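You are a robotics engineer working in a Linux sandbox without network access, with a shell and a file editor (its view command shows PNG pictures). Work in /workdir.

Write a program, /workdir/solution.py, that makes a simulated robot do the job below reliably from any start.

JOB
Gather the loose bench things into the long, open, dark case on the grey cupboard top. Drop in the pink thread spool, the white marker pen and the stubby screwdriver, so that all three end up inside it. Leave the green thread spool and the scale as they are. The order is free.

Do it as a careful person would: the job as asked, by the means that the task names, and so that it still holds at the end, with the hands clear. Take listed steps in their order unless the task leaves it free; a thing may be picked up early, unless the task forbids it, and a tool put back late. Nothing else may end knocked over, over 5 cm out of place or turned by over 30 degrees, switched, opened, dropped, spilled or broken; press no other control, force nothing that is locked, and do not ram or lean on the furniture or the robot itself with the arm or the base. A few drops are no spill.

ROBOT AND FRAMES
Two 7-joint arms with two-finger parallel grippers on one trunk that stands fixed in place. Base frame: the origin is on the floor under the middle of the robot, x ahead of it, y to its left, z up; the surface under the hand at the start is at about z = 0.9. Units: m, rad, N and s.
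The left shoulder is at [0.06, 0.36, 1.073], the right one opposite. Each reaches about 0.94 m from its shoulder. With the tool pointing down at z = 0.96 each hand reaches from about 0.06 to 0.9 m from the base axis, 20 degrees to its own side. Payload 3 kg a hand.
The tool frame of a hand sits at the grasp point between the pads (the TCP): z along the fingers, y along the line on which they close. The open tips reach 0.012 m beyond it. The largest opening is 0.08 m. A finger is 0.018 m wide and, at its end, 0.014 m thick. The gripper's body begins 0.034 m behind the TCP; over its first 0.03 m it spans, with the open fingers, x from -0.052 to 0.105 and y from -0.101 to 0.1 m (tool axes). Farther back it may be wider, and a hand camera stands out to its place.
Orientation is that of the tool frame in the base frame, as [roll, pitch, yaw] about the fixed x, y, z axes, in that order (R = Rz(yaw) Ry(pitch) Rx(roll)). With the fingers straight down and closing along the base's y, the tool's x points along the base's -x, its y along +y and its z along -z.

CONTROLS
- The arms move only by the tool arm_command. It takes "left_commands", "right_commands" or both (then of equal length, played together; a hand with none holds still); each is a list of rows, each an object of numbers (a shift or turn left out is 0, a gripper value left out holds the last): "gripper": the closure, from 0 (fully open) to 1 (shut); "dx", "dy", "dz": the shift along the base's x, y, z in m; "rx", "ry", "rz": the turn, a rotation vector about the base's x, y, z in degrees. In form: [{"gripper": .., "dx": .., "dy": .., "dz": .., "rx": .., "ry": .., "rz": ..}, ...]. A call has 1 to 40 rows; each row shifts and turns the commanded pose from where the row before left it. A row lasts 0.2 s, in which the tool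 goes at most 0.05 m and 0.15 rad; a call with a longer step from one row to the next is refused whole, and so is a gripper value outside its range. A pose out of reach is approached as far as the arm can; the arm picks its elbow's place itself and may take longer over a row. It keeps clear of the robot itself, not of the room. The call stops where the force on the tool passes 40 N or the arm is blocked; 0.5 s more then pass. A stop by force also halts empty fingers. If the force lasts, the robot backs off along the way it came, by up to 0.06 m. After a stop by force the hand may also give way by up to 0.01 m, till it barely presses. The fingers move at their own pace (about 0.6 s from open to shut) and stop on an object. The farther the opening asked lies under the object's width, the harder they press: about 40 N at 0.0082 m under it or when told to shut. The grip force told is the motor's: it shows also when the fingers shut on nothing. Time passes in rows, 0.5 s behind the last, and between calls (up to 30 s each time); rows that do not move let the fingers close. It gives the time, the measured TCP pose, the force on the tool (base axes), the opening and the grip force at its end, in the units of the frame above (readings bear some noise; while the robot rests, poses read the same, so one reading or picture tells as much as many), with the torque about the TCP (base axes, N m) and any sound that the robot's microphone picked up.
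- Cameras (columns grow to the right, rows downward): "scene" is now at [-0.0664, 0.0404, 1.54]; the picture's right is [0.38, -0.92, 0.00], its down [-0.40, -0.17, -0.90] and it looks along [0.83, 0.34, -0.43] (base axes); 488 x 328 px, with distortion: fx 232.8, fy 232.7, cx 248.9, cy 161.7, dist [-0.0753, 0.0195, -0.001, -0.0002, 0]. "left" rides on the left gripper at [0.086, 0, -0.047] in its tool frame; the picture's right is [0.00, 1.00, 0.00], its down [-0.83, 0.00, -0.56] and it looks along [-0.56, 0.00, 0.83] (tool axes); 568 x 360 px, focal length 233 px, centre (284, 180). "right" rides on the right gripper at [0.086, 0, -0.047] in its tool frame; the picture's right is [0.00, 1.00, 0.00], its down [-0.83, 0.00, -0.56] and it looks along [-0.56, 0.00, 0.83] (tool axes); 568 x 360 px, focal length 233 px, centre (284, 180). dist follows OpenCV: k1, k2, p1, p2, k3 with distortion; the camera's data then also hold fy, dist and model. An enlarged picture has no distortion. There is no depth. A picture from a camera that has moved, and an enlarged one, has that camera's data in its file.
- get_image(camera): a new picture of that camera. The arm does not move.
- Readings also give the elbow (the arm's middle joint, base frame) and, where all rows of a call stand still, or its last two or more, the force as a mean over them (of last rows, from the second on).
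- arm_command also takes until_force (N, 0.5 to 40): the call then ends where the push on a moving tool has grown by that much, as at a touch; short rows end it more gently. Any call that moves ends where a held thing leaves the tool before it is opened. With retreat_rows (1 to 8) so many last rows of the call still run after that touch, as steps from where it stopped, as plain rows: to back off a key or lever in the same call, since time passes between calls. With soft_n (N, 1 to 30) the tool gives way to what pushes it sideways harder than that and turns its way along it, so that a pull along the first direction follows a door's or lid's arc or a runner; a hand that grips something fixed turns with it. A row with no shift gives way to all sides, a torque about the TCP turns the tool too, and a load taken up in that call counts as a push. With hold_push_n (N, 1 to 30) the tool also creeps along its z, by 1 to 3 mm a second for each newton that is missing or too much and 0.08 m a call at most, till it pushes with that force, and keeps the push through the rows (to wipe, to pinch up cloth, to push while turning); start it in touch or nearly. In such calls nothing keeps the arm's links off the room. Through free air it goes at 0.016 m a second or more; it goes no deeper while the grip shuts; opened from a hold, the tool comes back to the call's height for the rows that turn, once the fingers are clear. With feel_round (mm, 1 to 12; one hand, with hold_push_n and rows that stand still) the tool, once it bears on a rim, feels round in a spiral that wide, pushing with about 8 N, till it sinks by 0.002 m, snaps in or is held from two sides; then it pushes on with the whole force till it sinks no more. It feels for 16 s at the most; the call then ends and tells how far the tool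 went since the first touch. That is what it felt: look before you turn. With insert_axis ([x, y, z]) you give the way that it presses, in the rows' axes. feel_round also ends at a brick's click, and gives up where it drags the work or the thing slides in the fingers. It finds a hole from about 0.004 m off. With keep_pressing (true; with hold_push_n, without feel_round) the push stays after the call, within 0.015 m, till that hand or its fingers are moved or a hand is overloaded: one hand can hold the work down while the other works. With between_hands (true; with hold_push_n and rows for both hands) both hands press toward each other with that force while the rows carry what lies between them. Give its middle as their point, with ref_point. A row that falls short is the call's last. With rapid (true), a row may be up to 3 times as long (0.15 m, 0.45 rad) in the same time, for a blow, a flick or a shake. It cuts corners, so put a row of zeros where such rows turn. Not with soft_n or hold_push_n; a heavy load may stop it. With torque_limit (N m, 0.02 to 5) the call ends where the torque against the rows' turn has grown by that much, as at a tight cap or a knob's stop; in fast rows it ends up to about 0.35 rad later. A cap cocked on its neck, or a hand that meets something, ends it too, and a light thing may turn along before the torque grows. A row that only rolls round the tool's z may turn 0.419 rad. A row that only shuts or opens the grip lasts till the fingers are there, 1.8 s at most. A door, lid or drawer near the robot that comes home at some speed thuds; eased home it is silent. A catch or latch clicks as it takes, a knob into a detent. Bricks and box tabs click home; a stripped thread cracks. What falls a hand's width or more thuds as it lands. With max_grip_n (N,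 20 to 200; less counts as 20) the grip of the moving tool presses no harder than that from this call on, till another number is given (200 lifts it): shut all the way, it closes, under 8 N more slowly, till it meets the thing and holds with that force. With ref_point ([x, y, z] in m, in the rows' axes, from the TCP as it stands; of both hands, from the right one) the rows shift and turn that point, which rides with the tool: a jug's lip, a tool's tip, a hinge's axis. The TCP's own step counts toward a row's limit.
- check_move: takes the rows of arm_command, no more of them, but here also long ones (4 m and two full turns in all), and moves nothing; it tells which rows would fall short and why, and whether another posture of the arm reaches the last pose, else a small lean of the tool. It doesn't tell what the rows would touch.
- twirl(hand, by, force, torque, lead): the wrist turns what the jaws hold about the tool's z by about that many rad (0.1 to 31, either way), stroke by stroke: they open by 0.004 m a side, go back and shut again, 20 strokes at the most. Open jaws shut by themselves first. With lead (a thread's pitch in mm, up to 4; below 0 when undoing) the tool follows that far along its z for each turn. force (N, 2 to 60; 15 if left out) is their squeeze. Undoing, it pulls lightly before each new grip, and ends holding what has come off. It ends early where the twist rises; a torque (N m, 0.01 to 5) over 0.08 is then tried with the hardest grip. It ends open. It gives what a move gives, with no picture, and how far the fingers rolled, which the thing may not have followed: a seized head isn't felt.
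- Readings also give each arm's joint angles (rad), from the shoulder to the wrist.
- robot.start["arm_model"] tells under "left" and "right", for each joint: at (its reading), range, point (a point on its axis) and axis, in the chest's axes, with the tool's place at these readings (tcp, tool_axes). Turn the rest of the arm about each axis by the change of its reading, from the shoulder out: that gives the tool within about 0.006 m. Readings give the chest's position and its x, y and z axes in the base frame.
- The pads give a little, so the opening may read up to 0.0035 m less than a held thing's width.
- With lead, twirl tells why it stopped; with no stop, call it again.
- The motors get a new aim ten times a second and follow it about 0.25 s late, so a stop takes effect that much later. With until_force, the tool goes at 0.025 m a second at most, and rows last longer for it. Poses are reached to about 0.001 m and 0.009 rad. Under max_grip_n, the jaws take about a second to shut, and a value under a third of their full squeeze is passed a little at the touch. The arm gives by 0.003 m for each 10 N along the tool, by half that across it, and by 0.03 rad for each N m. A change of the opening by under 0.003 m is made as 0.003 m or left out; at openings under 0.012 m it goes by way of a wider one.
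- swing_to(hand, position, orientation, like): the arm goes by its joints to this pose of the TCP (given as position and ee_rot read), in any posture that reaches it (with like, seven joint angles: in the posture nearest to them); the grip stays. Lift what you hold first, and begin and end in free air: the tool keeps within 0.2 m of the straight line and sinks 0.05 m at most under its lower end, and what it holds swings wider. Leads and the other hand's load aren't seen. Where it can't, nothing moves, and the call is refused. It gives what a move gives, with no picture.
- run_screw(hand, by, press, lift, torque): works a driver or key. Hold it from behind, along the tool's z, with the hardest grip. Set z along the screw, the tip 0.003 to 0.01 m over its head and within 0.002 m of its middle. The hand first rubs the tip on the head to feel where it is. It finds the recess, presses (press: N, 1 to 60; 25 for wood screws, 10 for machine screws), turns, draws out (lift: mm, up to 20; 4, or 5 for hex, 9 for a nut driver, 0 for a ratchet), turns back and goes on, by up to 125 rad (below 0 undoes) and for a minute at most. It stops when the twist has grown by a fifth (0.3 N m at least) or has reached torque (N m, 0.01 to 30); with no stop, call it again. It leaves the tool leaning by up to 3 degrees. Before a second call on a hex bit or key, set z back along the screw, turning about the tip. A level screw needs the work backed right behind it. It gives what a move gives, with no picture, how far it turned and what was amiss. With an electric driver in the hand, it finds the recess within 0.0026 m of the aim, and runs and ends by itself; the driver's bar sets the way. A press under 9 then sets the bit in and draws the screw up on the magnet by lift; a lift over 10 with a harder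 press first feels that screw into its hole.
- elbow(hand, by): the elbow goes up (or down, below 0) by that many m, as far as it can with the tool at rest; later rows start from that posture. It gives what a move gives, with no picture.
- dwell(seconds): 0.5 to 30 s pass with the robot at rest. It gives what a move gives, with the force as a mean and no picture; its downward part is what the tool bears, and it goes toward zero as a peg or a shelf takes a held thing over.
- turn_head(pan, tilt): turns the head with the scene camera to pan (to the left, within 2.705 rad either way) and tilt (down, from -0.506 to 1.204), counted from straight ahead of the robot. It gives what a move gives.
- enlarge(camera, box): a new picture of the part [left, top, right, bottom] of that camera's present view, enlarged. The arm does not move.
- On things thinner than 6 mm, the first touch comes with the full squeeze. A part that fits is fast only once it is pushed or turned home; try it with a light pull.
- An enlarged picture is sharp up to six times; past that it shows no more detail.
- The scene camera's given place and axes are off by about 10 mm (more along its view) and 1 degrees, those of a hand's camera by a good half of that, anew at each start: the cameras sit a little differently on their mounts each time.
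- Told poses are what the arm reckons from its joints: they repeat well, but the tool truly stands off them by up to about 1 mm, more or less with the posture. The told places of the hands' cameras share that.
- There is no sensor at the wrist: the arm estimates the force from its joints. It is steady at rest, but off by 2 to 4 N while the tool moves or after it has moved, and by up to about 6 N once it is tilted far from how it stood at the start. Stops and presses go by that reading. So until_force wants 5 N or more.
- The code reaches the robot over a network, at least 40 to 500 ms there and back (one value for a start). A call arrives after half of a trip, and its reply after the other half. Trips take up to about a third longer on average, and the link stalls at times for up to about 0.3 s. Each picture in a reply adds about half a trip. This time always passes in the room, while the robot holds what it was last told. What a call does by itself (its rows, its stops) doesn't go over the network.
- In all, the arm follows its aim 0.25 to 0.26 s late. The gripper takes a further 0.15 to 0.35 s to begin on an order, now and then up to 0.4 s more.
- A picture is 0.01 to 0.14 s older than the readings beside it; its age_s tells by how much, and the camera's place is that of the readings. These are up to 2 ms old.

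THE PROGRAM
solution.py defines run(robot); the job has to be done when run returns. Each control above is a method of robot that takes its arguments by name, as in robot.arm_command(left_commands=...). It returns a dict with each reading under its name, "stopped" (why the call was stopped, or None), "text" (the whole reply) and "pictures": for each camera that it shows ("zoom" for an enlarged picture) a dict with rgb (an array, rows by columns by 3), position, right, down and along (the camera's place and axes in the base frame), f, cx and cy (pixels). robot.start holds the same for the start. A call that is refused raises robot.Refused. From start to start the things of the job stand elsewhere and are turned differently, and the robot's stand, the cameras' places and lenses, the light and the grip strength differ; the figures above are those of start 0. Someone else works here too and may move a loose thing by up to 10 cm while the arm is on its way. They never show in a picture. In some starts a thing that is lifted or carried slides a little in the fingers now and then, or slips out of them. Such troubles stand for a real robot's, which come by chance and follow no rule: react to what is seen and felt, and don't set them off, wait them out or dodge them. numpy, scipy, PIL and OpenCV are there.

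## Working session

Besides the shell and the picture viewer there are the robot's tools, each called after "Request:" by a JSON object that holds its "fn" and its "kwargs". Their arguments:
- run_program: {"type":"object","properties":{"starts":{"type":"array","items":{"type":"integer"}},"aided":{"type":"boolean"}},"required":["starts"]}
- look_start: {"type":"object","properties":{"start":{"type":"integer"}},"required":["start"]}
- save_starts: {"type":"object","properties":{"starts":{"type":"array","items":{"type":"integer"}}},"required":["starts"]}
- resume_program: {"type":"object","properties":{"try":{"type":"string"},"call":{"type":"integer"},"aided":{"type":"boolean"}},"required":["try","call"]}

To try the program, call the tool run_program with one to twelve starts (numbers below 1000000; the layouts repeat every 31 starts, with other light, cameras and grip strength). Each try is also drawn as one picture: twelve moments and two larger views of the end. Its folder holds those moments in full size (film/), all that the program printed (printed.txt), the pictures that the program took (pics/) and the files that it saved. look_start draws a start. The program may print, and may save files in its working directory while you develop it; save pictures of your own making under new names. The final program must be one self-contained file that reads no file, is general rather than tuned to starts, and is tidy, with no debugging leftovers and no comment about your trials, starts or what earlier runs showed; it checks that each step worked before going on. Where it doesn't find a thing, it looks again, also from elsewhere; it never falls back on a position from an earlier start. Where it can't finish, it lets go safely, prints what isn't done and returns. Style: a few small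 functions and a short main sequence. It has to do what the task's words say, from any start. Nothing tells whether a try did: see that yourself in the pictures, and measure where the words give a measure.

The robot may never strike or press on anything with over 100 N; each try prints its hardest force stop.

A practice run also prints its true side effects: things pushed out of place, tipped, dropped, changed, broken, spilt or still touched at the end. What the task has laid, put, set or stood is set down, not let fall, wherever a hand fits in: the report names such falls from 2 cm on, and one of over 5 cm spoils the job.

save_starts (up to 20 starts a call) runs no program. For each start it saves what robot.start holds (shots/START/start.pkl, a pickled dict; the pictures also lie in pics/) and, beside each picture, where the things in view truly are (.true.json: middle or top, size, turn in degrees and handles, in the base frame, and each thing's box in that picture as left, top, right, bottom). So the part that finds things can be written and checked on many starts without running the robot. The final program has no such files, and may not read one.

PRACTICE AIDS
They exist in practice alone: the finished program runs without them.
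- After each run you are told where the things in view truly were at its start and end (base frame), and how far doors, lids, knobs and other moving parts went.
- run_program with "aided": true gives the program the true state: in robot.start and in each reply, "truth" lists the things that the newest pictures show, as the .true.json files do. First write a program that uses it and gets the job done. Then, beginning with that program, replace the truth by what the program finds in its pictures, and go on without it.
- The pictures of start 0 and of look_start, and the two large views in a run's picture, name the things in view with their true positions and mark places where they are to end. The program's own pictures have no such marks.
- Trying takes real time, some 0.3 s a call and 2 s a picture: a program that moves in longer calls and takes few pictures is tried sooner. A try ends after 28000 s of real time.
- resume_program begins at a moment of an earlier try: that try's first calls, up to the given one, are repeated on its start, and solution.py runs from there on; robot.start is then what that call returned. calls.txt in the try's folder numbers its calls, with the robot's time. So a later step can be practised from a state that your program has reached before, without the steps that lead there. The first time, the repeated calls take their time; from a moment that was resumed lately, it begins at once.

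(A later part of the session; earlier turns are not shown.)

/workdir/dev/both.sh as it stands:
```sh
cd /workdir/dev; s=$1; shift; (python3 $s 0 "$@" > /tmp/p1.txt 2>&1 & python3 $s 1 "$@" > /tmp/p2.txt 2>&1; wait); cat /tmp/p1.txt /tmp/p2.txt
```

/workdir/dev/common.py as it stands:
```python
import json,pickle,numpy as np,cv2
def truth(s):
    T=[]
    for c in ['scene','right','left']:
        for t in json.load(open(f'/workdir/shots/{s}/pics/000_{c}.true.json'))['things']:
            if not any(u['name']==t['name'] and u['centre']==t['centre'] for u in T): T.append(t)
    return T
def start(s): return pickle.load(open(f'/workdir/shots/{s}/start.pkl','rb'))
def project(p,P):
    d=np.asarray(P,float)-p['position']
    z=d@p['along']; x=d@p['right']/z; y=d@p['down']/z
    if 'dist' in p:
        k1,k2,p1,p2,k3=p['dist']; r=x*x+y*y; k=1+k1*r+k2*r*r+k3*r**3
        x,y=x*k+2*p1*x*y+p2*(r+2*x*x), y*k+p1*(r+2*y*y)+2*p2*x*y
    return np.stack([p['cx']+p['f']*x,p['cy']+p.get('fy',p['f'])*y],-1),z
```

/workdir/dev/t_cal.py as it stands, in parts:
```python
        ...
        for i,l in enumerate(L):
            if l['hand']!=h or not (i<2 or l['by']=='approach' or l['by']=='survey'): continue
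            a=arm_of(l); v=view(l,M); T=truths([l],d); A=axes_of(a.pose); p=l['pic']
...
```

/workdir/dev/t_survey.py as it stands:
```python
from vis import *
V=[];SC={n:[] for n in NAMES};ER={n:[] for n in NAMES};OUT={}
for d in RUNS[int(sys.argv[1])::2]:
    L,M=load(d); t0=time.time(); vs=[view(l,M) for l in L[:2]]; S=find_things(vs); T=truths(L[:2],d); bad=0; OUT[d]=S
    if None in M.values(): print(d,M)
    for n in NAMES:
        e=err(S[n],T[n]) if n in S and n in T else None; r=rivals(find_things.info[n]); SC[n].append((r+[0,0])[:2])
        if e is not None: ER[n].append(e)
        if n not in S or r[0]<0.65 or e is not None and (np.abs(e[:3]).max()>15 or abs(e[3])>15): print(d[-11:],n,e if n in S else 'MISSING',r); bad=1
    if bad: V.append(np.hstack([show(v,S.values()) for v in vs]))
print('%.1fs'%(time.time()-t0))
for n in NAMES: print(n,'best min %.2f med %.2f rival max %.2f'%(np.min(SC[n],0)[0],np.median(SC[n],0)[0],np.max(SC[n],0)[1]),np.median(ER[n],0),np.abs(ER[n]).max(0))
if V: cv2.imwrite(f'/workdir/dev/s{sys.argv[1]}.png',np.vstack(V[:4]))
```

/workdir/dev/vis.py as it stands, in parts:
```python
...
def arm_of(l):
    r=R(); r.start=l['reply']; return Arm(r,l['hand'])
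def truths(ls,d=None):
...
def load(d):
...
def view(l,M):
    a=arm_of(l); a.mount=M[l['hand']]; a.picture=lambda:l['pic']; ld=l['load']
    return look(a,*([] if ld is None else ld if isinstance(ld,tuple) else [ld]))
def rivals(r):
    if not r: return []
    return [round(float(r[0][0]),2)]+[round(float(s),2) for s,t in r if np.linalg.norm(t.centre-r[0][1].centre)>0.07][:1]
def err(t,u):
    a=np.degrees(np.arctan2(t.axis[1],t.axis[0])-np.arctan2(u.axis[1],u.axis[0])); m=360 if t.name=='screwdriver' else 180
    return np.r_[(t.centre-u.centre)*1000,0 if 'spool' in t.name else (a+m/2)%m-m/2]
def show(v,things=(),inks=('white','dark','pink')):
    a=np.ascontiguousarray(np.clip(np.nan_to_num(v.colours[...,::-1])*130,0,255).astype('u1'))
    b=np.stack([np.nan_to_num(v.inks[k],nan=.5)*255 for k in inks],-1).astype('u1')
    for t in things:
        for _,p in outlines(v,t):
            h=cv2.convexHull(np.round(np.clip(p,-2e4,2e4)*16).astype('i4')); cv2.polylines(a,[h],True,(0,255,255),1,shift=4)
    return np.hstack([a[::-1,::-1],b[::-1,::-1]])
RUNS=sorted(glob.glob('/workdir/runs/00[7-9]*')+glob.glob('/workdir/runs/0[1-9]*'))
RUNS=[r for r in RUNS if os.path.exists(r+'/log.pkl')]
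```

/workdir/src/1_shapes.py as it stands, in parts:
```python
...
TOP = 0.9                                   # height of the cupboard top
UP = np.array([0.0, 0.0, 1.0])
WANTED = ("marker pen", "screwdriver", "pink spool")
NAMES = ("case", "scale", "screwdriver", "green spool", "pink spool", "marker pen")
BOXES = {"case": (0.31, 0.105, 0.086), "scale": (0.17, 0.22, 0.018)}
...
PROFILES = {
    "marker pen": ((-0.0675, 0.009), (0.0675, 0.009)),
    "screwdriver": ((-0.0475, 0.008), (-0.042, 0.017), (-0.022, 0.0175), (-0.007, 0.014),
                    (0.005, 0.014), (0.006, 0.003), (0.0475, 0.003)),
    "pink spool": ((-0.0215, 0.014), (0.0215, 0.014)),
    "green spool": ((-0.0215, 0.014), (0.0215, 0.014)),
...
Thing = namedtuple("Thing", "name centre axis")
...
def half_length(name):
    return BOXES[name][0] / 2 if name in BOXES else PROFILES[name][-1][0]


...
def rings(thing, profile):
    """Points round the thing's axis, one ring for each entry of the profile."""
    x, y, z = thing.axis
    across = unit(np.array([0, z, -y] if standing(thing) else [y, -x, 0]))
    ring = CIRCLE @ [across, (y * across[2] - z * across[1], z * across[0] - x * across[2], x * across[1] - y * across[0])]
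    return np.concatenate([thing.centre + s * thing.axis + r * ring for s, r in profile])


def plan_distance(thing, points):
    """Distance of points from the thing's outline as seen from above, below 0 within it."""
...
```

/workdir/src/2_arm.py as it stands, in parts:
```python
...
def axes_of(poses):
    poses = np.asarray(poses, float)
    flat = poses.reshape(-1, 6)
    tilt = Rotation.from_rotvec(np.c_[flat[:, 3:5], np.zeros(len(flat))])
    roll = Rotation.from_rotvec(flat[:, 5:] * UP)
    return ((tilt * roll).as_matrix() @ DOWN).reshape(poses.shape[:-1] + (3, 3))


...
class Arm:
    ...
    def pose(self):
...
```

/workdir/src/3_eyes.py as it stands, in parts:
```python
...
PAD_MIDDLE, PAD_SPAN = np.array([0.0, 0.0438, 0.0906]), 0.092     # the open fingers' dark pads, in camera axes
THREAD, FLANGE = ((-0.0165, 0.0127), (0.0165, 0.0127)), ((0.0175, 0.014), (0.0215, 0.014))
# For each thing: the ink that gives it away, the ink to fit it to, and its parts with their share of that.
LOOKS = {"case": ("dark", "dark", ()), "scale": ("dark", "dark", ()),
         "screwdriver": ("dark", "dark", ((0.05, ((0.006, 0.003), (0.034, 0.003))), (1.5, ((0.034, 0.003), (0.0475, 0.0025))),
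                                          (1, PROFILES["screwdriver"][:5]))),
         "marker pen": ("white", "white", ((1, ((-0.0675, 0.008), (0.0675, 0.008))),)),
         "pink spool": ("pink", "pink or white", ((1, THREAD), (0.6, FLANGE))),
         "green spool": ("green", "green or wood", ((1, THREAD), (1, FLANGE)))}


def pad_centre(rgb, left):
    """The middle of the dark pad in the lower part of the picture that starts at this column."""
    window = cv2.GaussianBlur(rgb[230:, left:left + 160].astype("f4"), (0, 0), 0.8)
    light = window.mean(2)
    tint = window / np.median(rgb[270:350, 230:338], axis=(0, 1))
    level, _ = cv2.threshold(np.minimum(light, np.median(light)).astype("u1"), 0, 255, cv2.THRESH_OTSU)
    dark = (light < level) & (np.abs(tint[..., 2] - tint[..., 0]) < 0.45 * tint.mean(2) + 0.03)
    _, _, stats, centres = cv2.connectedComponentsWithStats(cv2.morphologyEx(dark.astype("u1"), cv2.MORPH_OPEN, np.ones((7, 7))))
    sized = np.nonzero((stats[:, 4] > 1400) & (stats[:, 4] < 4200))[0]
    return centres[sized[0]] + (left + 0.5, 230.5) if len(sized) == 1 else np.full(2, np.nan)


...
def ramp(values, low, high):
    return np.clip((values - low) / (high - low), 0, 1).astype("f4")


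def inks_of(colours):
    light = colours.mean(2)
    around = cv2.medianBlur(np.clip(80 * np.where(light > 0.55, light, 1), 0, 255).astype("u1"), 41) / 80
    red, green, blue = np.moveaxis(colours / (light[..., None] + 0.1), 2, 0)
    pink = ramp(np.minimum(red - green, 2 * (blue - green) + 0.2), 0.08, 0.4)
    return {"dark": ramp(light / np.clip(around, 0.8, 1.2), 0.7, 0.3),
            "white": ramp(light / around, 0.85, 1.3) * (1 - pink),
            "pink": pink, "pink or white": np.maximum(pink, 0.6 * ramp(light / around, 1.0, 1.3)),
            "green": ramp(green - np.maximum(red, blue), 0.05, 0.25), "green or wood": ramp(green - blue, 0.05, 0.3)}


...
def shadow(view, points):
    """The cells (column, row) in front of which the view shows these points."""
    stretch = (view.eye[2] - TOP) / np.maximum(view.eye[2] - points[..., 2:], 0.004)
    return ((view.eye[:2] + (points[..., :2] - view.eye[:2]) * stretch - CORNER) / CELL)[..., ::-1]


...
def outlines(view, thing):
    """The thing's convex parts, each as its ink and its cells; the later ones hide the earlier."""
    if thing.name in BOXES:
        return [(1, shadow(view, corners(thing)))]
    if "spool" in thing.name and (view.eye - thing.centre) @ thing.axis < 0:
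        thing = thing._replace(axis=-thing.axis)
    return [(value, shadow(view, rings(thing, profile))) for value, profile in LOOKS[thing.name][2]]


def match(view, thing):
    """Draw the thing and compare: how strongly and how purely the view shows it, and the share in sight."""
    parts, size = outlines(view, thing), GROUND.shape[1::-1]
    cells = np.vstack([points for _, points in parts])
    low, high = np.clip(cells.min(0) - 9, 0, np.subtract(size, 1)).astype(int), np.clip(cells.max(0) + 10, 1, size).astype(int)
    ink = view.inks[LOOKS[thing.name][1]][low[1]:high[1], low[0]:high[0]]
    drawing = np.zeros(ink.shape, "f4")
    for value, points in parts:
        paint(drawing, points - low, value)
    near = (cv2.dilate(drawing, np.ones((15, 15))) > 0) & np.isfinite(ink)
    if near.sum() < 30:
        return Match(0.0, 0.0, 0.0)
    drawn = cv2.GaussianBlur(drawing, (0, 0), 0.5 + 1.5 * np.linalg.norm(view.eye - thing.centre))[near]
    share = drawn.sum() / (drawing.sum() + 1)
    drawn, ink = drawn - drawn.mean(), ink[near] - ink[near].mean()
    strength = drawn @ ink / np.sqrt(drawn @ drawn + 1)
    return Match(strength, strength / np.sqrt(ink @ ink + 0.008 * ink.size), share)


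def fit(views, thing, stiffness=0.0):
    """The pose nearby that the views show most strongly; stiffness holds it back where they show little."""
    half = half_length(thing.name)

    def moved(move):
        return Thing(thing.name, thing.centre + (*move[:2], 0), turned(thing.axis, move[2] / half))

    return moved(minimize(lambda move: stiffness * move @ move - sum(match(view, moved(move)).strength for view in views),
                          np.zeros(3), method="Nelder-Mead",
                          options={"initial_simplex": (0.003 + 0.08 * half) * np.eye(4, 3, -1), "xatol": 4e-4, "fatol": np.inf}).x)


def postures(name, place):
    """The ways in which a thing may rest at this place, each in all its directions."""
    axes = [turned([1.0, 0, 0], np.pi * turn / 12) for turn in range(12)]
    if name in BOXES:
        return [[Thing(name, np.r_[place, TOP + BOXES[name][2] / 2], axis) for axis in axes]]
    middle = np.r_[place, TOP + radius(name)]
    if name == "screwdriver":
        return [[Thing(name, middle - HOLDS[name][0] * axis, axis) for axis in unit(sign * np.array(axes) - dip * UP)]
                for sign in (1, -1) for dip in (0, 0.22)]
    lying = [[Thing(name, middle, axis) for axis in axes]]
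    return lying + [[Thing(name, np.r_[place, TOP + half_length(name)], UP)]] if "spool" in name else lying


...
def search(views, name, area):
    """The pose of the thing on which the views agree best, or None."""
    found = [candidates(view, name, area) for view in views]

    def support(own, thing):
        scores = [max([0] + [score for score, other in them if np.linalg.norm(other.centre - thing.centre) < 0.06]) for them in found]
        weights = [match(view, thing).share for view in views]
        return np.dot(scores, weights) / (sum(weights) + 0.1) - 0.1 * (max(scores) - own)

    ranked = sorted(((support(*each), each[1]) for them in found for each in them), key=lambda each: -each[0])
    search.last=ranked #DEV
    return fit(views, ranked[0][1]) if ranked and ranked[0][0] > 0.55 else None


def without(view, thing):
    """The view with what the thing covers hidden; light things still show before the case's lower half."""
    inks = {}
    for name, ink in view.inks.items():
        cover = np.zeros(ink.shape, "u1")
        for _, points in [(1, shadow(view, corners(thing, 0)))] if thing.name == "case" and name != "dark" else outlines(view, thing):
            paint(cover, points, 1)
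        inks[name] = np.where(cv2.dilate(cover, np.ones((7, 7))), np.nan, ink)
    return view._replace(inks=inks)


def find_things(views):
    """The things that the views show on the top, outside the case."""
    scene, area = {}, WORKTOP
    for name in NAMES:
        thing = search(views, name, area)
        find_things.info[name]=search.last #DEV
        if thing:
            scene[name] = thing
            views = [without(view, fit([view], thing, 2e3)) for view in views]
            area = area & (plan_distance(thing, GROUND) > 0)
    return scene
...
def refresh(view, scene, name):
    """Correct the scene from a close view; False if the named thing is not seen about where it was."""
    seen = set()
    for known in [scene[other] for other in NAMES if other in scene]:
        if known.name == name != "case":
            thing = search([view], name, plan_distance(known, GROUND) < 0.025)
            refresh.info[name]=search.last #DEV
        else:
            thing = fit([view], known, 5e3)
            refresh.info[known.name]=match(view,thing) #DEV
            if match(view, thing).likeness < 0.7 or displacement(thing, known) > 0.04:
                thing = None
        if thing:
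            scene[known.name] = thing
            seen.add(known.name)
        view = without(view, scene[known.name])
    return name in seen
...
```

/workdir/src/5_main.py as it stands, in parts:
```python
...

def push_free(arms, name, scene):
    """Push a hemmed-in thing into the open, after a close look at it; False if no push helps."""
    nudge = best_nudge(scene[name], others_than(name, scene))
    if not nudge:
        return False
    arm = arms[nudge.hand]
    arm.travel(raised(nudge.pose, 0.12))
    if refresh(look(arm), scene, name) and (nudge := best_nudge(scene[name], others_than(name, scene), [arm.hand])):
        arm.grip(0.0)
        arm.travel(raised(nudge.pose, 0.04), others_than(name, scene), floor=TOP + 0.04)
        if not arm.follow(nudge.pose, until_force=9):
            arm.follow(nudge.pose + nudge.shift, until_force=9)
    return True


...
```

```bash
cd /workdir/dev; python3 - <<'E'
p='../src/3_eyes.py'; s=open(p).read()
a=s.index('THREAD, FLANGE'); b=s.index('def pad_centre')
s=s[:a]+'''THREAD, FLANGE = ((-0.0165, 0.0127), (0.0165, 0.0127)), ((0.0175, 0.014), (0.0215, 0.014))
SHAFT, TIP = ((0.006, 0.003), (0.034, 0.003)), ((0.034, 0.003), (0.0475, 0.0025))
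# For each thing: the ink that gives it away, the ink it is drawn in, and its parts as (ink, profile, rise).
LOOKS = {"case": ("dark", "dark", ()), "scale": ("dark", "dark", ()),
         "screwdriver": ("dark", "dim", ((0.05, SHAFT, 0), (1.6, TIP, 0), (1, PROFILES["screwdriver"][:5], 0))),
         "marker pen": ("white", "white", ((1, ((-0.0665, 0.007), (0.0665, 0.007)), 0.0025),)),
         "pink spool": ("pink", "pink or white", ((1, THREAD, 0), (0.6, FLANGE, 0))),
         "green spool": ("green", "green or wood", ((1, THREAD, 0), (1, FLANGE, 0)))}


'''+s[b:]
s=s.replace("shadow(view, rings(thing, profile))) for value, profile in","shadow(view, rings(thing, profile) + rise * UP)) for value, profile, rise in")
s=s.replace('''    return {"dark": ramp(light / np.clip(around, 0.8, 1.2), 0.7, 0.3),
''','''    shade = light / np.clip(around, 0.8, 1.2)
    return {"dark": ramp(shade, 0.7, 0.3), "dim": 0.6 * ramp(shade, 0.7, 0.3) + 0.4 * ramp(light - cv2.morphologyEx(np.fmin(light, 1.1), cv2.MORPH_CLOSE, np.ones((7, 7))), -0.04, -0.2),
''')
s=s.replace("and name != \"dark\" else","and name not in (\"dark\", \"dim\") else")
s=s.replace("return np.dot(scores, weights) / (sum(weights) + 0.1) - 0.1 * (max(scores) - own)","return (own + np.dot(scores, weights) / (sum(weights) + 0.1)) / 2")
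open(p,'w').write(s)
E
cat > t_close.py <<'E'
from vis import *
V=[];E=[]
for d in RUNS[int(sys.argv[1])::2]:
    L,M=load(d); S=None
    for i,l in enumerate(L):
        if l['hand']=='right' and arm_of(l).pose[2]>1.3 and L[i+1:] and L[i+1]['by'] in('approach','survey','push_free'): S=find_things([view(k,M) for k in L[i-1:i+1]])
        if l['by'] in('approach',):
            T=truths([l],d); a=arm_of(l); n=min([n for n in WANTED if n in T],key=lambda n:np.linalg.norm((T[n].centre-a.pose[:3])[:2]))
            if n not in S: print(d[-11:],i,n,'not in survey'); S[n]=T[n]
            S0=dict(S); v=view(l,M); ok=refresh(v,S,n); e=err(S[n],T[n]); et=(e[:3])@axes_of(np.r_[0,0,0,0,0,a.pose[5]]); r=rivals(refresh.info[n]) or [0]
            E.append((WANTED.index(n),*et,e[3],r[0]))
            if not ok or np.abs(e[:2]).max()>3.5 or abs(e[3])>4 or r[0]<0.7: print(d[-11:],i,n,ok,et,e[3].round(1),r,M[l['hand']] is None); V.append(show(v,S.values(),('white','dim','pink')))
            for m in S:
                if m in T and m!=n and plan_distance(T[m],T[n].centre)<0.13:
                    P=T[n].centre; g=1000*(plan_distance(S[m],S[n].centre)-plan_distance(T[m],P))
                    if abs(g)>5: print('      ',d[-11:],i,m,'gap err %.0f'%g,err(S0[m],T[m]),err(S[m],T[m]),np.round(refresh.info[m],2).tolist())
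E=np.array(E); np.set_printoptions(precision=2)
for k in range(3): print(WANTED[k],np.median(E[E[:,0]==k,1:],0),E[E[:,0]==k,1:].std(0),E[E[:,0]==k,-1].min())
while len(V)%2 or not V: V.append(show(v)*0)
cv2.imwrite(f'/workdir/dev/c{sys.argv[1]}.png',np.vstack([np.hstack(V[i:i+2]) for i in range(0,min(len(V),8),2)]))
E
sh both.sh t_survey.py; sh both.sh t_close.py
```

```text
/workdir/runs/007_start4 {'left': (array([ 0., -0., -0.]), np.float64(-0.003750332789220791)), 'right': None}
/workdir/runs/008_start31 {'left': (array([-0.,  0., -0.]), np.float64(-0.006793422287605575)), 'right': None}
008_start39 green spool [15.1  2.3 -7.   0. ] [0.9]
3.1s
case best min 0.84 med 0.89 rival max 0.57 [0.5 0.2 0.  0.1] [6.1 7.4 0.  1. ]
scale best min 0.76 med 0.78 rival max 0.54 [ 2.9  2.8  0.  -1.8] [7.9 7.5 0.  2.8]
screwdriver best min 0.77 med 0.82 rival max 0.57 [ 0.6 -0.3 -4.1 -0.2] [3.9 5.9 4.1 5.9]
green spool best min 0.90 med 0.92 rival max 0.00 [12.   2.3 -7.   0. ] [15.1  2.3  7.   0. ]
pink spool best min 0.86 med 0.87 rival max 0.00 [-0.7 -2.3  0.5  0. ] [8.3 9.7 0.5 0. ]
marker pen best min 0.68 med 0.87 rival max 0.70 [ 0.8 -3.3  0.   0. ] [5.9 8.5 0.  1.2]
/workdir/runs/008_start32 {'left': (array([-0., -0., -0.]), np.float64(-0.0052166116302128085)), 'right': None}
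2.2s
case best min 0.85 med 0.90 rival max 0.52 [ 1.3 -1.3  0.   0.2] [8.2 8.1 0.  1.9]
scale best min 0.77 med 0.78 rival max 0.55 [ 1.6 -1.3  0.  -1.8] [9.1 6.3 0.  2.5]
screwdriver best min 0.78 med 0.81 rival max 0.66 [ 1.5 -0.8 -4.1 -2. ] [ 4.7 12.8  4.1 10.8]
green spool best min 0.82 med 0.91 rival max 0.00 [ 7.8 -4.4 -7.   0. ] [11.2 11.4  7.   0. ]
pink spool best min 0.84 med 0.88 rival max 0.51 [-2.7 -1.6  0.5  0. ] [7.  8.5 0.5 0. ]
marker pen best min 0.65 med 0.88 rival max 0.61 [-2.5 -4.9  0.  -0.6] [7.3 6.2 0.  1.4]
       007_start17 15 scale gap err -6 [-1.9  3.5  0.  -2.4] [-1.9  3.5  0.  -2.4] [20.8799991607666, 0.6800000071525574, 0.25]
       007_start17 15 marker pen gap err 5 [-5.4 -1.2  0.  -0.4] [-4.1  0.9  0.   4.2] [9.130000114440918, 0.7799999713897705, 0.44999998807907104]
       007_start17 25 scale gap err -5 [-2.5  3.4  0.  -1.9] [ 8.6  4.4  0.  -3. ] [33.369998931884766, 0.7200000286102295, 0.8600000143051147]
/007_start4 23 screwdriver True [ 6.2 -1.8 -1.5] -1.5 [0.77] False
/007_start4 33 pink spool True [ 0.4 -6.4 -0.5] 0.0 [0.74] True
       /007_start4 33 scale gap err 10 [-1.2 -3.   0.  -2.7] [-1.2 -3.   0.  -2.7] [24.959999084472656, 0.6800000071525574, 0.44999998807907104]
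       008_start33 15 case gap err -8 [ 6.4 -3.   0.   0.4] [-3.3  1.3  0.   1.3] [30.3799991607666, 0.9200000166893005, 0.15000000596046448]
       008_start33 25 scale gap err -9 [ 6.9 -2.2  0.  -2.2] [ 3.1  0.1  0.  -3.2] [37.7599983215332, 0.7599999904632568, 0.9300000071525574]
       008_start36 5 screwdriver gap err -9 [2.5 4.3 1.5 0.2] [-2.   0.3  1.5 -3.6] [7.099999904632568, 0.8799999952316284, 0.18000000715255737]
008_start36 15 marker pen True [-6.3 -2.9  0. ] -1.7 [0.73, 0.5] False
       008_start36 15 scale gap err -11 [8.  5.5 0.  1.1] [8.  5.5 0.  1.1] [29.420000076293945, 0.5400000214576721, 0.8799999952316284]
       008_start39 3 case gap err -19 [ 1.  -1.3  0.  -0.2] [-0.8 13.3  0.  -2.2] [33.220001220703125, 0.8100000023841858, 0.49000000953674316]
       008_start39 11 screwdriver gap err -14 [-1.6 -5.6  1.5 -6.8] [-1.3 -1.8  1.5 -6.3] [2.2799999713897705, 0.800000011920929, 0.029999999329447746]
008_start39 19 screwdriver False [ 3.8 -1.5  4.1] 4.9 [0.52] False
       008_start41 32 case gap err -8 [ 0.6  1.3  0.  -0.8] [-3.9  0.2  0.  -0.7] [24.059999465942383, 0.9200000166893005, 0.09000000357627869]
       008_start41 32 green spool gap err -28 [ 9.5  2.3 -7.   0. ] [ 9.4  5.3 -7.   0. ] [5.630000114440918, 0.9300000071525574, 0.11999999731779099]
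008_start43 5 marker pen True [2.9 2.4 0. ] 0.8 [0.83] False
       008_start43 5 screwdriver gap err -13 [-3.9  5.  -4.1  0.6] [-6.2 -0.2 -4.1  5.4] [12.170000076293945, 0.8600000143051147, 0.41999998688697815]
marker pen [ 0.37 -1.9   0.   -0.42  0.8 ] [2.4  1.71 0.   0.85 0.04] 0.73
screwdriver [ 1.57  0.37  4.09 -1.03  0.79] [1.78 1.37 1.76 2.19 0.09] 0.52
pink spool [ 0.44 -0.77 -0.5   0.    0.82] [0.81 1.9  0.   0.   0.04] 0.74
       007_start27 5 case gap err -6 [ 5.3 -5.1  0.  -0.6] [-4.8  1.2  0.  -0.3] [47.150001525878906, 0.8899999856948853, 0.41999998688697815]
       007_start27 5 screwdriver gap err -10 [ 2.3 -0.3 -4.1  1.2] [-0.8  3.3 -4.1 -4.1] [10.640000343322754, 0.8100000023841858, 1.0]
007_start27 15 screwdriver True [ 4.   1.9 -1.5] -2.5 [0.78] False
007_start27 31 marker pen True [-2.8 -2.4  0. ] -0.4 [0.74] False
       /007_start7 19 case gap err -7 [-5.  -7.3  0.  -0.8] [-5.  -7.3  0.  -0.8] [35.31999969482422, 0.49000000953674316, 0.7099999785423279]
       /007_start7 19 screwdriver gap err 38 [  43.7   54.7   -6.1 -123. ] [  43.7   54.7   -6.1 -123. ] [0.0, 0.0, 0.0]
       008_start37 8 screwdriver gap err 10 [-4.8  2.   1.5 -4.9] [-4.8  2.   1.5 -4.9] [1.6100000143051147, 0.6800000071525574, 0.019999999552965164]
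       008_start40 5 screwdriver gap err -5 [ 4.7 -2.  -4.1 -5. ] [ 1.5 -1.9 -4.1 -2.5] [9.539999961853027, 0.800000011920929, 1.0]
008_start42 15 screwdriver True [3.1 2.1 4.1] 0.1 [0.78] False
       008_start42 15 scale gap err -12 [-0.5  1.   0.  -1.8] [-5.2 12.   0.  -3.3] [23.1200008392334, 0.7300000190734863, 0.4099999964237213]
       008_start42 25 scale gap err -6 [-0.   1.1  0.   0.7] [ 1.1  1.8  0.  -1.5] [18.459999084472656, 0.8999999761581421, 0.10000000149011612]
008_start44 15 marker pen True [-1.2 -4.2  0. ] -0.5 [0.73] False
marker pen [ 0.06 -1.87  0.   -0.48  0.78] [1.44 1.44 0.3  0.4  0.03] 0.73
screwdriver [-0.07  0.91  4.09 -0.69  0.79] [1.7  1.11 2.42 0.79 0.03] 0.71
pink spool [-0.29 -0.26 -0.5   0.    0.83] [1.63 0.9  0.   0.   0.04] 0.72
```

```bash
cd /workdir/dev; python3 - <<'E'
p='../src/3_eyes.py'; s=open(p).read()
a=s.index('    shade = light / np.clip'); b=s.index('            "white": ramp')
s=s[:a]+'''    blob, speck = (light / cv2.morphologyEx(np.fmin(light + 0.01, 1.1), cv2.MORPH_CLOSE, np.ones((size, size))) for size in (41, 7))
    return {"dark": ramp(light / np.clip(around, 0.8, 1.2), 0.62, 0.35),
            "dark spot": 0.6 * ramp(blob, 0.75, 0.35) + 0.4 * ramp(speck, 0.93, 0.75),
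'''+s[b:]
s=s.replace('"screwdriver": ("dark", "dim",','"screwdriver": ("dark spot", "dark spot",').replace('name not in ("dark", "dim")','"dark" not in name')
s=s.replace('''    lying = [[Thing(name, middle, axis) for axis in axes]]
    return lying + [[Thing(name, np.r_[place, TOP + half_length(name)], UP)]] if "spool" in name else lying
''','''    lying, upright = [Thing(name, middle, axis) for axis in axes], [Thing(name, np.r_[place, TOP + half_length(name)], UP)]
    return {"marker pen": [lying], "pink spool": [lying, upright], "green spool": [upright]}[name]
''')
s=s.replace('''    near = (cv2.dilate(drawing, np.ones((15, 15))) > 0) & np.isfinite(ink)
''','''    near = (cv2.dilate(drawing, np.ones((15, 15))) > 0) & np.isfinite(ink)
    if rim_only:
        near &= cv2.erode(drawing, np.ones((13, 13))) == 0
''').replace("def match(view, thing):","def match(view, thing, rim_only=False):")
s=s.replace("def fit(views, thing, stiffness=0.0):","def fit(views, thing, stiffness=0.0, rim_only=False):").replace("match(view, moved(move)).strength","match(view, moved(move), rim_only).strength")
s=s.replace("return fit(views, ranked[0][1]) if","return fit(views, ranked[0][1], 0, name in BOXES) if")
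s=s.replace("thing = fit([view], known, 5e3)","thing = fit([view], known, 5e3, known.name in BOXES)").replace("refresh.info[known.name]=match(view,thing)","refresh.info[known.name]=match(view,thing,known.name in BOXES)").replace("if match(view, thing).likeness < 0.7","if match(view, thing, known.name in BOXES).likeness < 0.7")
s=s.replace("fit([view], thing, 2e3))","fit([view], thing, 2e3, name in BOXES))")
open(p,'w').write(s)
E
cat > t_survey.py <<'E'
from vis import *
V=[];SC={n:[] for n in NAMES};ER={n:[] for n in NAMES};FP={n:[0] for n in NAMES}
for d in RUNS[int(sys.argv[1])::2]:
  L,M=load(d); gone=set()
  for i,l in enumerate(L):
    if not(l['hand']=='right' and arm_of(l).pose[2]>1.3): continue
    t0=time.time(); vs=[view(k,M) for k in L[i-1:i+1]]; S=find_things(vs); T=truths(L[i-1:i+1],d); bad=0
    T={n:t for n,t in T.items() if n not in WANTED or plan_distance(T['case'],t.centre)>0}
    for n in NAMES:
        e=err(S[n],T[n]) if n in S and n in T else None; r=rivals(find_things.info[n])
        if n in WANTED and n not in T:
            FP[n].append((r+[0])[0])
            if r and r[0]>0.6: print(d[-11:],i,'FALSE',n,r,(find_things.info[n][0][1].centre*100)); bad=1
            continue
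        SC[n].append((r+[0,0])[:2])
        if e is not None: ER[n].append(e)
        if n not in S or r[0]<0.65 or e is not None and (np.abs(e[:2]).max()>15 or abs(e[2])>6 or abs(e[3])>15): print(d[-11:],i,n,e if n in S else 'MISSING',r); bad=1
    if bad: V.append(np.hstack([show(v,S.values(),('white','dark spot','pink')) for v in vs]))
print('%.1fs'%(time.time()-t0))
for n in NAMES: print(n,'best min %.2f med %.2f rival max %.2f false max %.2f'%(np.min(SC[n],0)[0],np.median(SC[n],0)[0],np.max(SC[n],0)[1],max(FP[n])),np.median(ER[n],0),np.abs(ER[n]).max(0))
if V: cv2.imwrite(f'/workdir/dev/s{sys.argv[1]}.png',np.vstack(V[:4]))
E
sed -i "s/('white','dim','pink')/('white','dark spot','pink')/; s/np.round(refresh.info\[m\],2).tolist()/'%.2f %.2f'%refresh.info[m][1:]/; s/if m in T and m!=n and plan/if m in T and m!=n and m not in WANTED and plan/" t_close.py
sh both.sh t_survey.py; sh both.sh t_close.py
```

```text
007_start17 21 FALSE screwdriver [0.62, 0.31] [ 91.9 -21.5  91.2]
007_start17 21 green spool MISSING []
007_start17 31 FALSE screwdriver [0.63, 0.47] [ 91.9 -21.5  91.2]
007_start17 31 green spool MISSING []
/007_start4 19 FALSE marker pen [0.65, 0.6] [52.8 15.4 90.9]
/007_start4 29 FALSE screwdriver [0.67, 0.29] [100.2 -27.1  91.2]
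/007_start4 29 green spool MISSING []
/007_start4 37 FALSE screwdriver [0.66, 0.28] [100.6 -27.4  91.2]
/007_start4 37 green spool MISSING []
/007_start4 47 FALSE screwdriver [0.67, 0.25] [100.1 -27.   91.2]
/007_start4 47 green spool MISSING []
/007_start4 47 FALSE marker pen [0.63, 0.59] [ 47.8 -36.   90.9]
008_start31 11 FALSE marker pen [0.71, 0.65] [ 50.2 -41.7  90.9]
008_start31 21 FALSE screwdriver [0.61, 0.57] [ 98.7 -15.7  91.2]
008_start31 21 green spool MISSING []
008_start31 21 FALSE marker pen [0.7, 0.64] [ 50.3 -41.8  90.9]
008_start31 28 FALSE screwdriver [0.61, 0.56] [ 98.7 -15.8  91.2]
008_start31 28 green spool MISSING []
008_start31 28 FALSE marker pen [0.71, 0.63] [ 50.2 -41.7  90.9]
008_start31 38 FALSE screwdriver [0.63, 0.56] [ 99.1 -15.7  91.2]
008_start31 38 green spool MISSING []
008_start31 38 FALSE marker pen [0.69, 0.64] [ 50.3 -41.4  90.9]
008_start33 11 FALSE marker pen [0.67, 0.63] [94.5 26.9 90.9]
008_start33 21 green spool MISSING []
008_start33 31 green spool MISSING []
008_start33 31 FALSE marker pen [0.65, 0.46] [53.2 16.2 90.9]
008_start36 28 FALSE marker pen [0.7, 0.42] [83.4 32.2 90.9]
008_start36 38 green spool MISSING []
008_start36 38 FALSE marker pen [0.7, 0.57] [84.4 32.1 90.9]
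008_start41 18 screwdriver [ -3.1  -2.   -4.1 -15.2] [0.83, 0.61]
008_start41 28 screwdriver [ -3.8  -1.9  -4.1 -15.7] [0.83, 0.61]
008_start41 38 FALSE screwdriver [0.62, 0.25] [ 87.  -24.   91.2]
008_start41 38 green spool MISSING []
008_start43 31 green spool MISSING []
008_start43 31 FALSE marker pen [0.61, 0.44] [72.3 33.2 90.9]
2.0s
case best min 0.80 med 0.87 rival max 0.57 false max 0.00 [2.  2.7 0.  0.9] [7.6 7.5 0.  3.5]
scale best min 0.75 med 0.77 rival max 0.54 false max 0.00 [1.8 2.5 0.  0.9] [10.   8.   0.   4.8]
screwdriver best min 0.81 med 0.84 rival max 0.67 false max 0.67 [-1.8 -1.1  1.5 -0.2] [ 5.1  9.7  4.1 15.7]
green spool best min 0.00 med 0.89 rival max 0.00 false max 0.00 [-2.7 -1.5  0.5  0. ] [3.3 2.7 0.5 0. ]
pink spool best min 0.85 med 0.87 rival max 0.20 false max 0.22 [-0.5 -3.2  0.5  0. ] [8.4 9.9 0.5 0. ]
marker pen best min 0.68 med 0.88 rival max 0.70 false max 0.71 [ 0.6 -2.5  0.  -0. ] [ 7.1 11.3  0.   1.4]
007_start27 21 FALSE screwdriver [0.66, 0.16] [ 76.5 -21.5  91.8]
007_start27 21 green spool MISSING []
007_start27 27 FALSE screwdriver [0.68, 0.39] [ 76.5 -21.4  91.8]
007_start27 27 green spool MISSING []
007_start27 37 FALSE screwdriver [0.63, 0.13] [ 76.3 -21.3  91.8]
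007_start27 37 green spool MISSING []
/007_start7 9 FALSE marker pen [0.61, 0.45] [70.7 27.6 90.9]
008_start32 1 case [10.  19.1  0.  -0.4] [0.91, 0.5]
008_start32 9 case [10.  21.   0.  -0.6] [0.92, 0.49]
008_start32 19 case [ 9.6 17.6  0.  -0.3] [0.91, 0.49]
008_start32 29 FALSE screwdriver [0.64, 0.58] [ 95.6 -17.   91.2]
008_start32 29 green spool MISSING []
008_start32 39 FALSE screwdriver [0.64, 0.56] [ 96.1 -16.9  91.2]
008_start32 39 green spool MISSING []
008_start34 38 FALSE screwdriver [0.68, 0.59] [47.  40.9 91.2]
008_start37 30 FALSE screwdriver [0.67, 0.59] [47.2 41.2 91.2]
008_start37 30 FALSE marker pen [0.62, 0.41] [ 45.8 -42.2  90.9]
008_start40 11 FALSE marker pen [0.69, 0.6] [52.6 18.6 90.9]
008_start40 21 FALSE screwdriver [0.67, 0.34] [ 87.4 -21.4  91.2]
008_start40 21 green spool MISSING []
008_start40 21 FALSE marker pen [0.65, 0.59] [52.8 17.  90.9]
008_start40 31 FALSE screwdriver [0.69, 0.34] [ 88.1 -22.1  91.2]
008_start40 31 green spool MISSING []
008_start40 31 FALSE marker pen [0.66, 0.6] [52.7 17.2 90.9]
008_start42 21 FALSE screwdriver [0.64, 0.44] [ 92.5 -21.8  91.2]
008_start42 21 green spool MISSING []
008_start42 31 green spool MISSING []
008_start44 11 FALSE screwdriver [0.62, 0.4] [ 97.  -22.4  91.2]
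008_start44 11 green spool MISSING []
008_start44 21 FALSE screwdriver [0.61, 0.22] [ 97.  -22.2  91.2]
008_start44 21 green spool MISSING []
008_start44 31 FALSE screwdriver [0.61, 0.24] [ 97.1 -22.4  91.2]
008_start44 31 green spool MISSING []
2.2s
case best min 0.82 med 0.89 rival max 0.54 false max 0.00 [ 1.2  0.4  0.  -0.9] [13.9 21.   0.   2.2]
scale best min 0.76 med 0.77 rival max 0.58 false max 0.00 [ 0.1 -1.5  0.  -0. ] [10.4  6.1  0.   5.8]
screwdriver best min 0.81 med 0.84 rival max 0.70 false max 0.69 [-1.9 -0.5  1.5 -3. ] [ 5.7  8.7  4.1 11.4]
green spool best min 0.00 med 0.80 rival max 0.00 false max 0.00 [-10.9  -7.    0.5   0. ] [14.2  8.6  0.5  0. ]
pink spool best min 0.84 med 0.88 rival max 0.54 false max 0.00 [-3.4 -1.3  0.5  0. ] [7.4 8.5 0.5 0. ]
marker pen best min 0.65 med 0.89 rival max 0.62 false max 0.69 [-2.1 -5.2  0.  -0.6] [8.6 6.7 1.  1.4]
       007_start17 5 case gap err 8 [0.6 1.  0.  1.1] [5.7 3.6 0.  1.2] 0.96 0.02
       007_start17 15 scale gap err -5 [ 0.3  2.5  0.  -2.5] [ 0.3  2.5  0.  -2.5] 0.48 0.05
/007_start4 23 screwdriver True [ 6.8 -2.3 -1.5] -0.9 [0.79] False
/007_start4 33 pink spool True [ 0.4 -6.4 -0.5] 0.0 [0.74] True
       /007_start4 33 scale gap err 12 [-1.4 -3.4  0.  -3.3] [-1.4 -3.4  0.  -3.3] 0.70 0.12
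       008_start33 15 case gap err -6 [ 7.3 -1.6  0.   1.2] [2.3 1.5 0.  2.1] 0.93 0.05
008_start36 15 marker pen True [-6.2 -3.5  0. ] -0.7 [0.72, 0.51] False
       008_start36 15 scale gap err -10 [5.9 5.1 0.  4.8] [ 5.1  3.7  0.  -0. ] 0.72 0.16
       008_start39 3 case gap err -7 [ 0.3 -1.7  0.   0.2] [ 6.3  5.2  0.  -0.8] 0.83 0.02
008_start39 19 screwdriver True [-39.7  -0.   -1.5] -176.3 [0.58, 0.34] False
008_start43 5 marker pen True [2.9 2.4 0. ] 0.8 [0.83] False
       008_start43 25 case gap err -6 [-4.1  4.4  0.   1. ] [-4.1  4.4  0.   1. ] 0.00 0.00
marker pen [ 0.37 -1.9   0.   -0.34  0.8 ] [2.38 1.81 0.   0.74 0.04] 0.72
screwdriver [ 1.88  0.35  4.09 -0.93  0.79] [13.26  1.46  2.78 55.14  0.07] 0.58
pink spool [ 0.44 -0.77 -0.5   0.    0.82] [0.81 1.9  0.   0.   0.04] 0.74
007_start27 15 screwdriver True [ 4.3  2.2 -1.5] -2.1 [0.8] False
007_start27 31 marker pen True [-2.8 -2.4  0. ] -0.4 [0.74] False
       /007_start7 19 case gap err 6 [-4.5 -7.6  0.  -0.4] [-2.3  4.3  0.   0.7] 0.88 0.02
       008_start40 5 case gap err 7 [ 3.  -1.7  0.  -1.5] [6.2 1.5 0.  0.2] 0.95 0.05
008_start42 15 screwdriver True [3.2 2.2 4.1] 0.0 [0.79] False
008_start44 15 marker pen True [-1.2 -4.2  0. ] -0.5 [0.73] False
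       008_start44 15 scale gap err -5 [10.4 -1.7  0.  -1.4] [12.9 -2.4  0.  -1.3] 0.74 0.16
marker pen [ 0.06 -1.87  0.   -0.48  0.78] [1.44 1.45 0.3  0.41 0.03] 0.73
screwdriver [ 0.29  1.    4.09 -1.06  0.8 ] [1.59 1.44 1.85 0.68 0.02] 0.75
pink spool [-0.29 -0.31 -0.5   0.    0.83] [1.54 0.91 0.   0.   0.04] 0.72
```

```bash
cd /workdir; ls; ls src dev runs | head -100; wc -l src/*
```

```text
__pycache__
dev
pics
runs
shots
solution.py
src
src_v1
start0
dev:
a.png
a0.png
a1.png
b.png
both.sh
c0.png
c1.png
cal0.pkl
cal1.pkl
common.py
crops.py
dbg.py
draw.py
homes.py
logsheet.py
pads.py
plantest.py
s0.png
s1.png
sheet.py
stress.py
stress1.png
stress2.png
t_cal.py
t_close.py
t_survey.py
top0.png
top1.png
truth_eyes.py
vis.py

runs:
003_start0
004_start0
005_start0
005_start1
005_start19
005_start4
006_start11
006_start14
006_start16
006_start17
006_start20
006_start27
006_start7
006_start8
007_start17
007_start27
007_start4
007_start7
008_start31
008_start32
008_start33
008_start34
008_start36
008_start37
008_start39
008_start40
008_start41
008_start42
008_start43
008_start44

src:
1_shapes.py
2_arm.py
3_eyes.py
4_plan.py
5_main.py
  106 src/1_shapes.py
  216 src/2_arm.py
  247 src/3_eyes.py
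  229 src/4_plan.py
  149 src/5_main.py
  947 total
```

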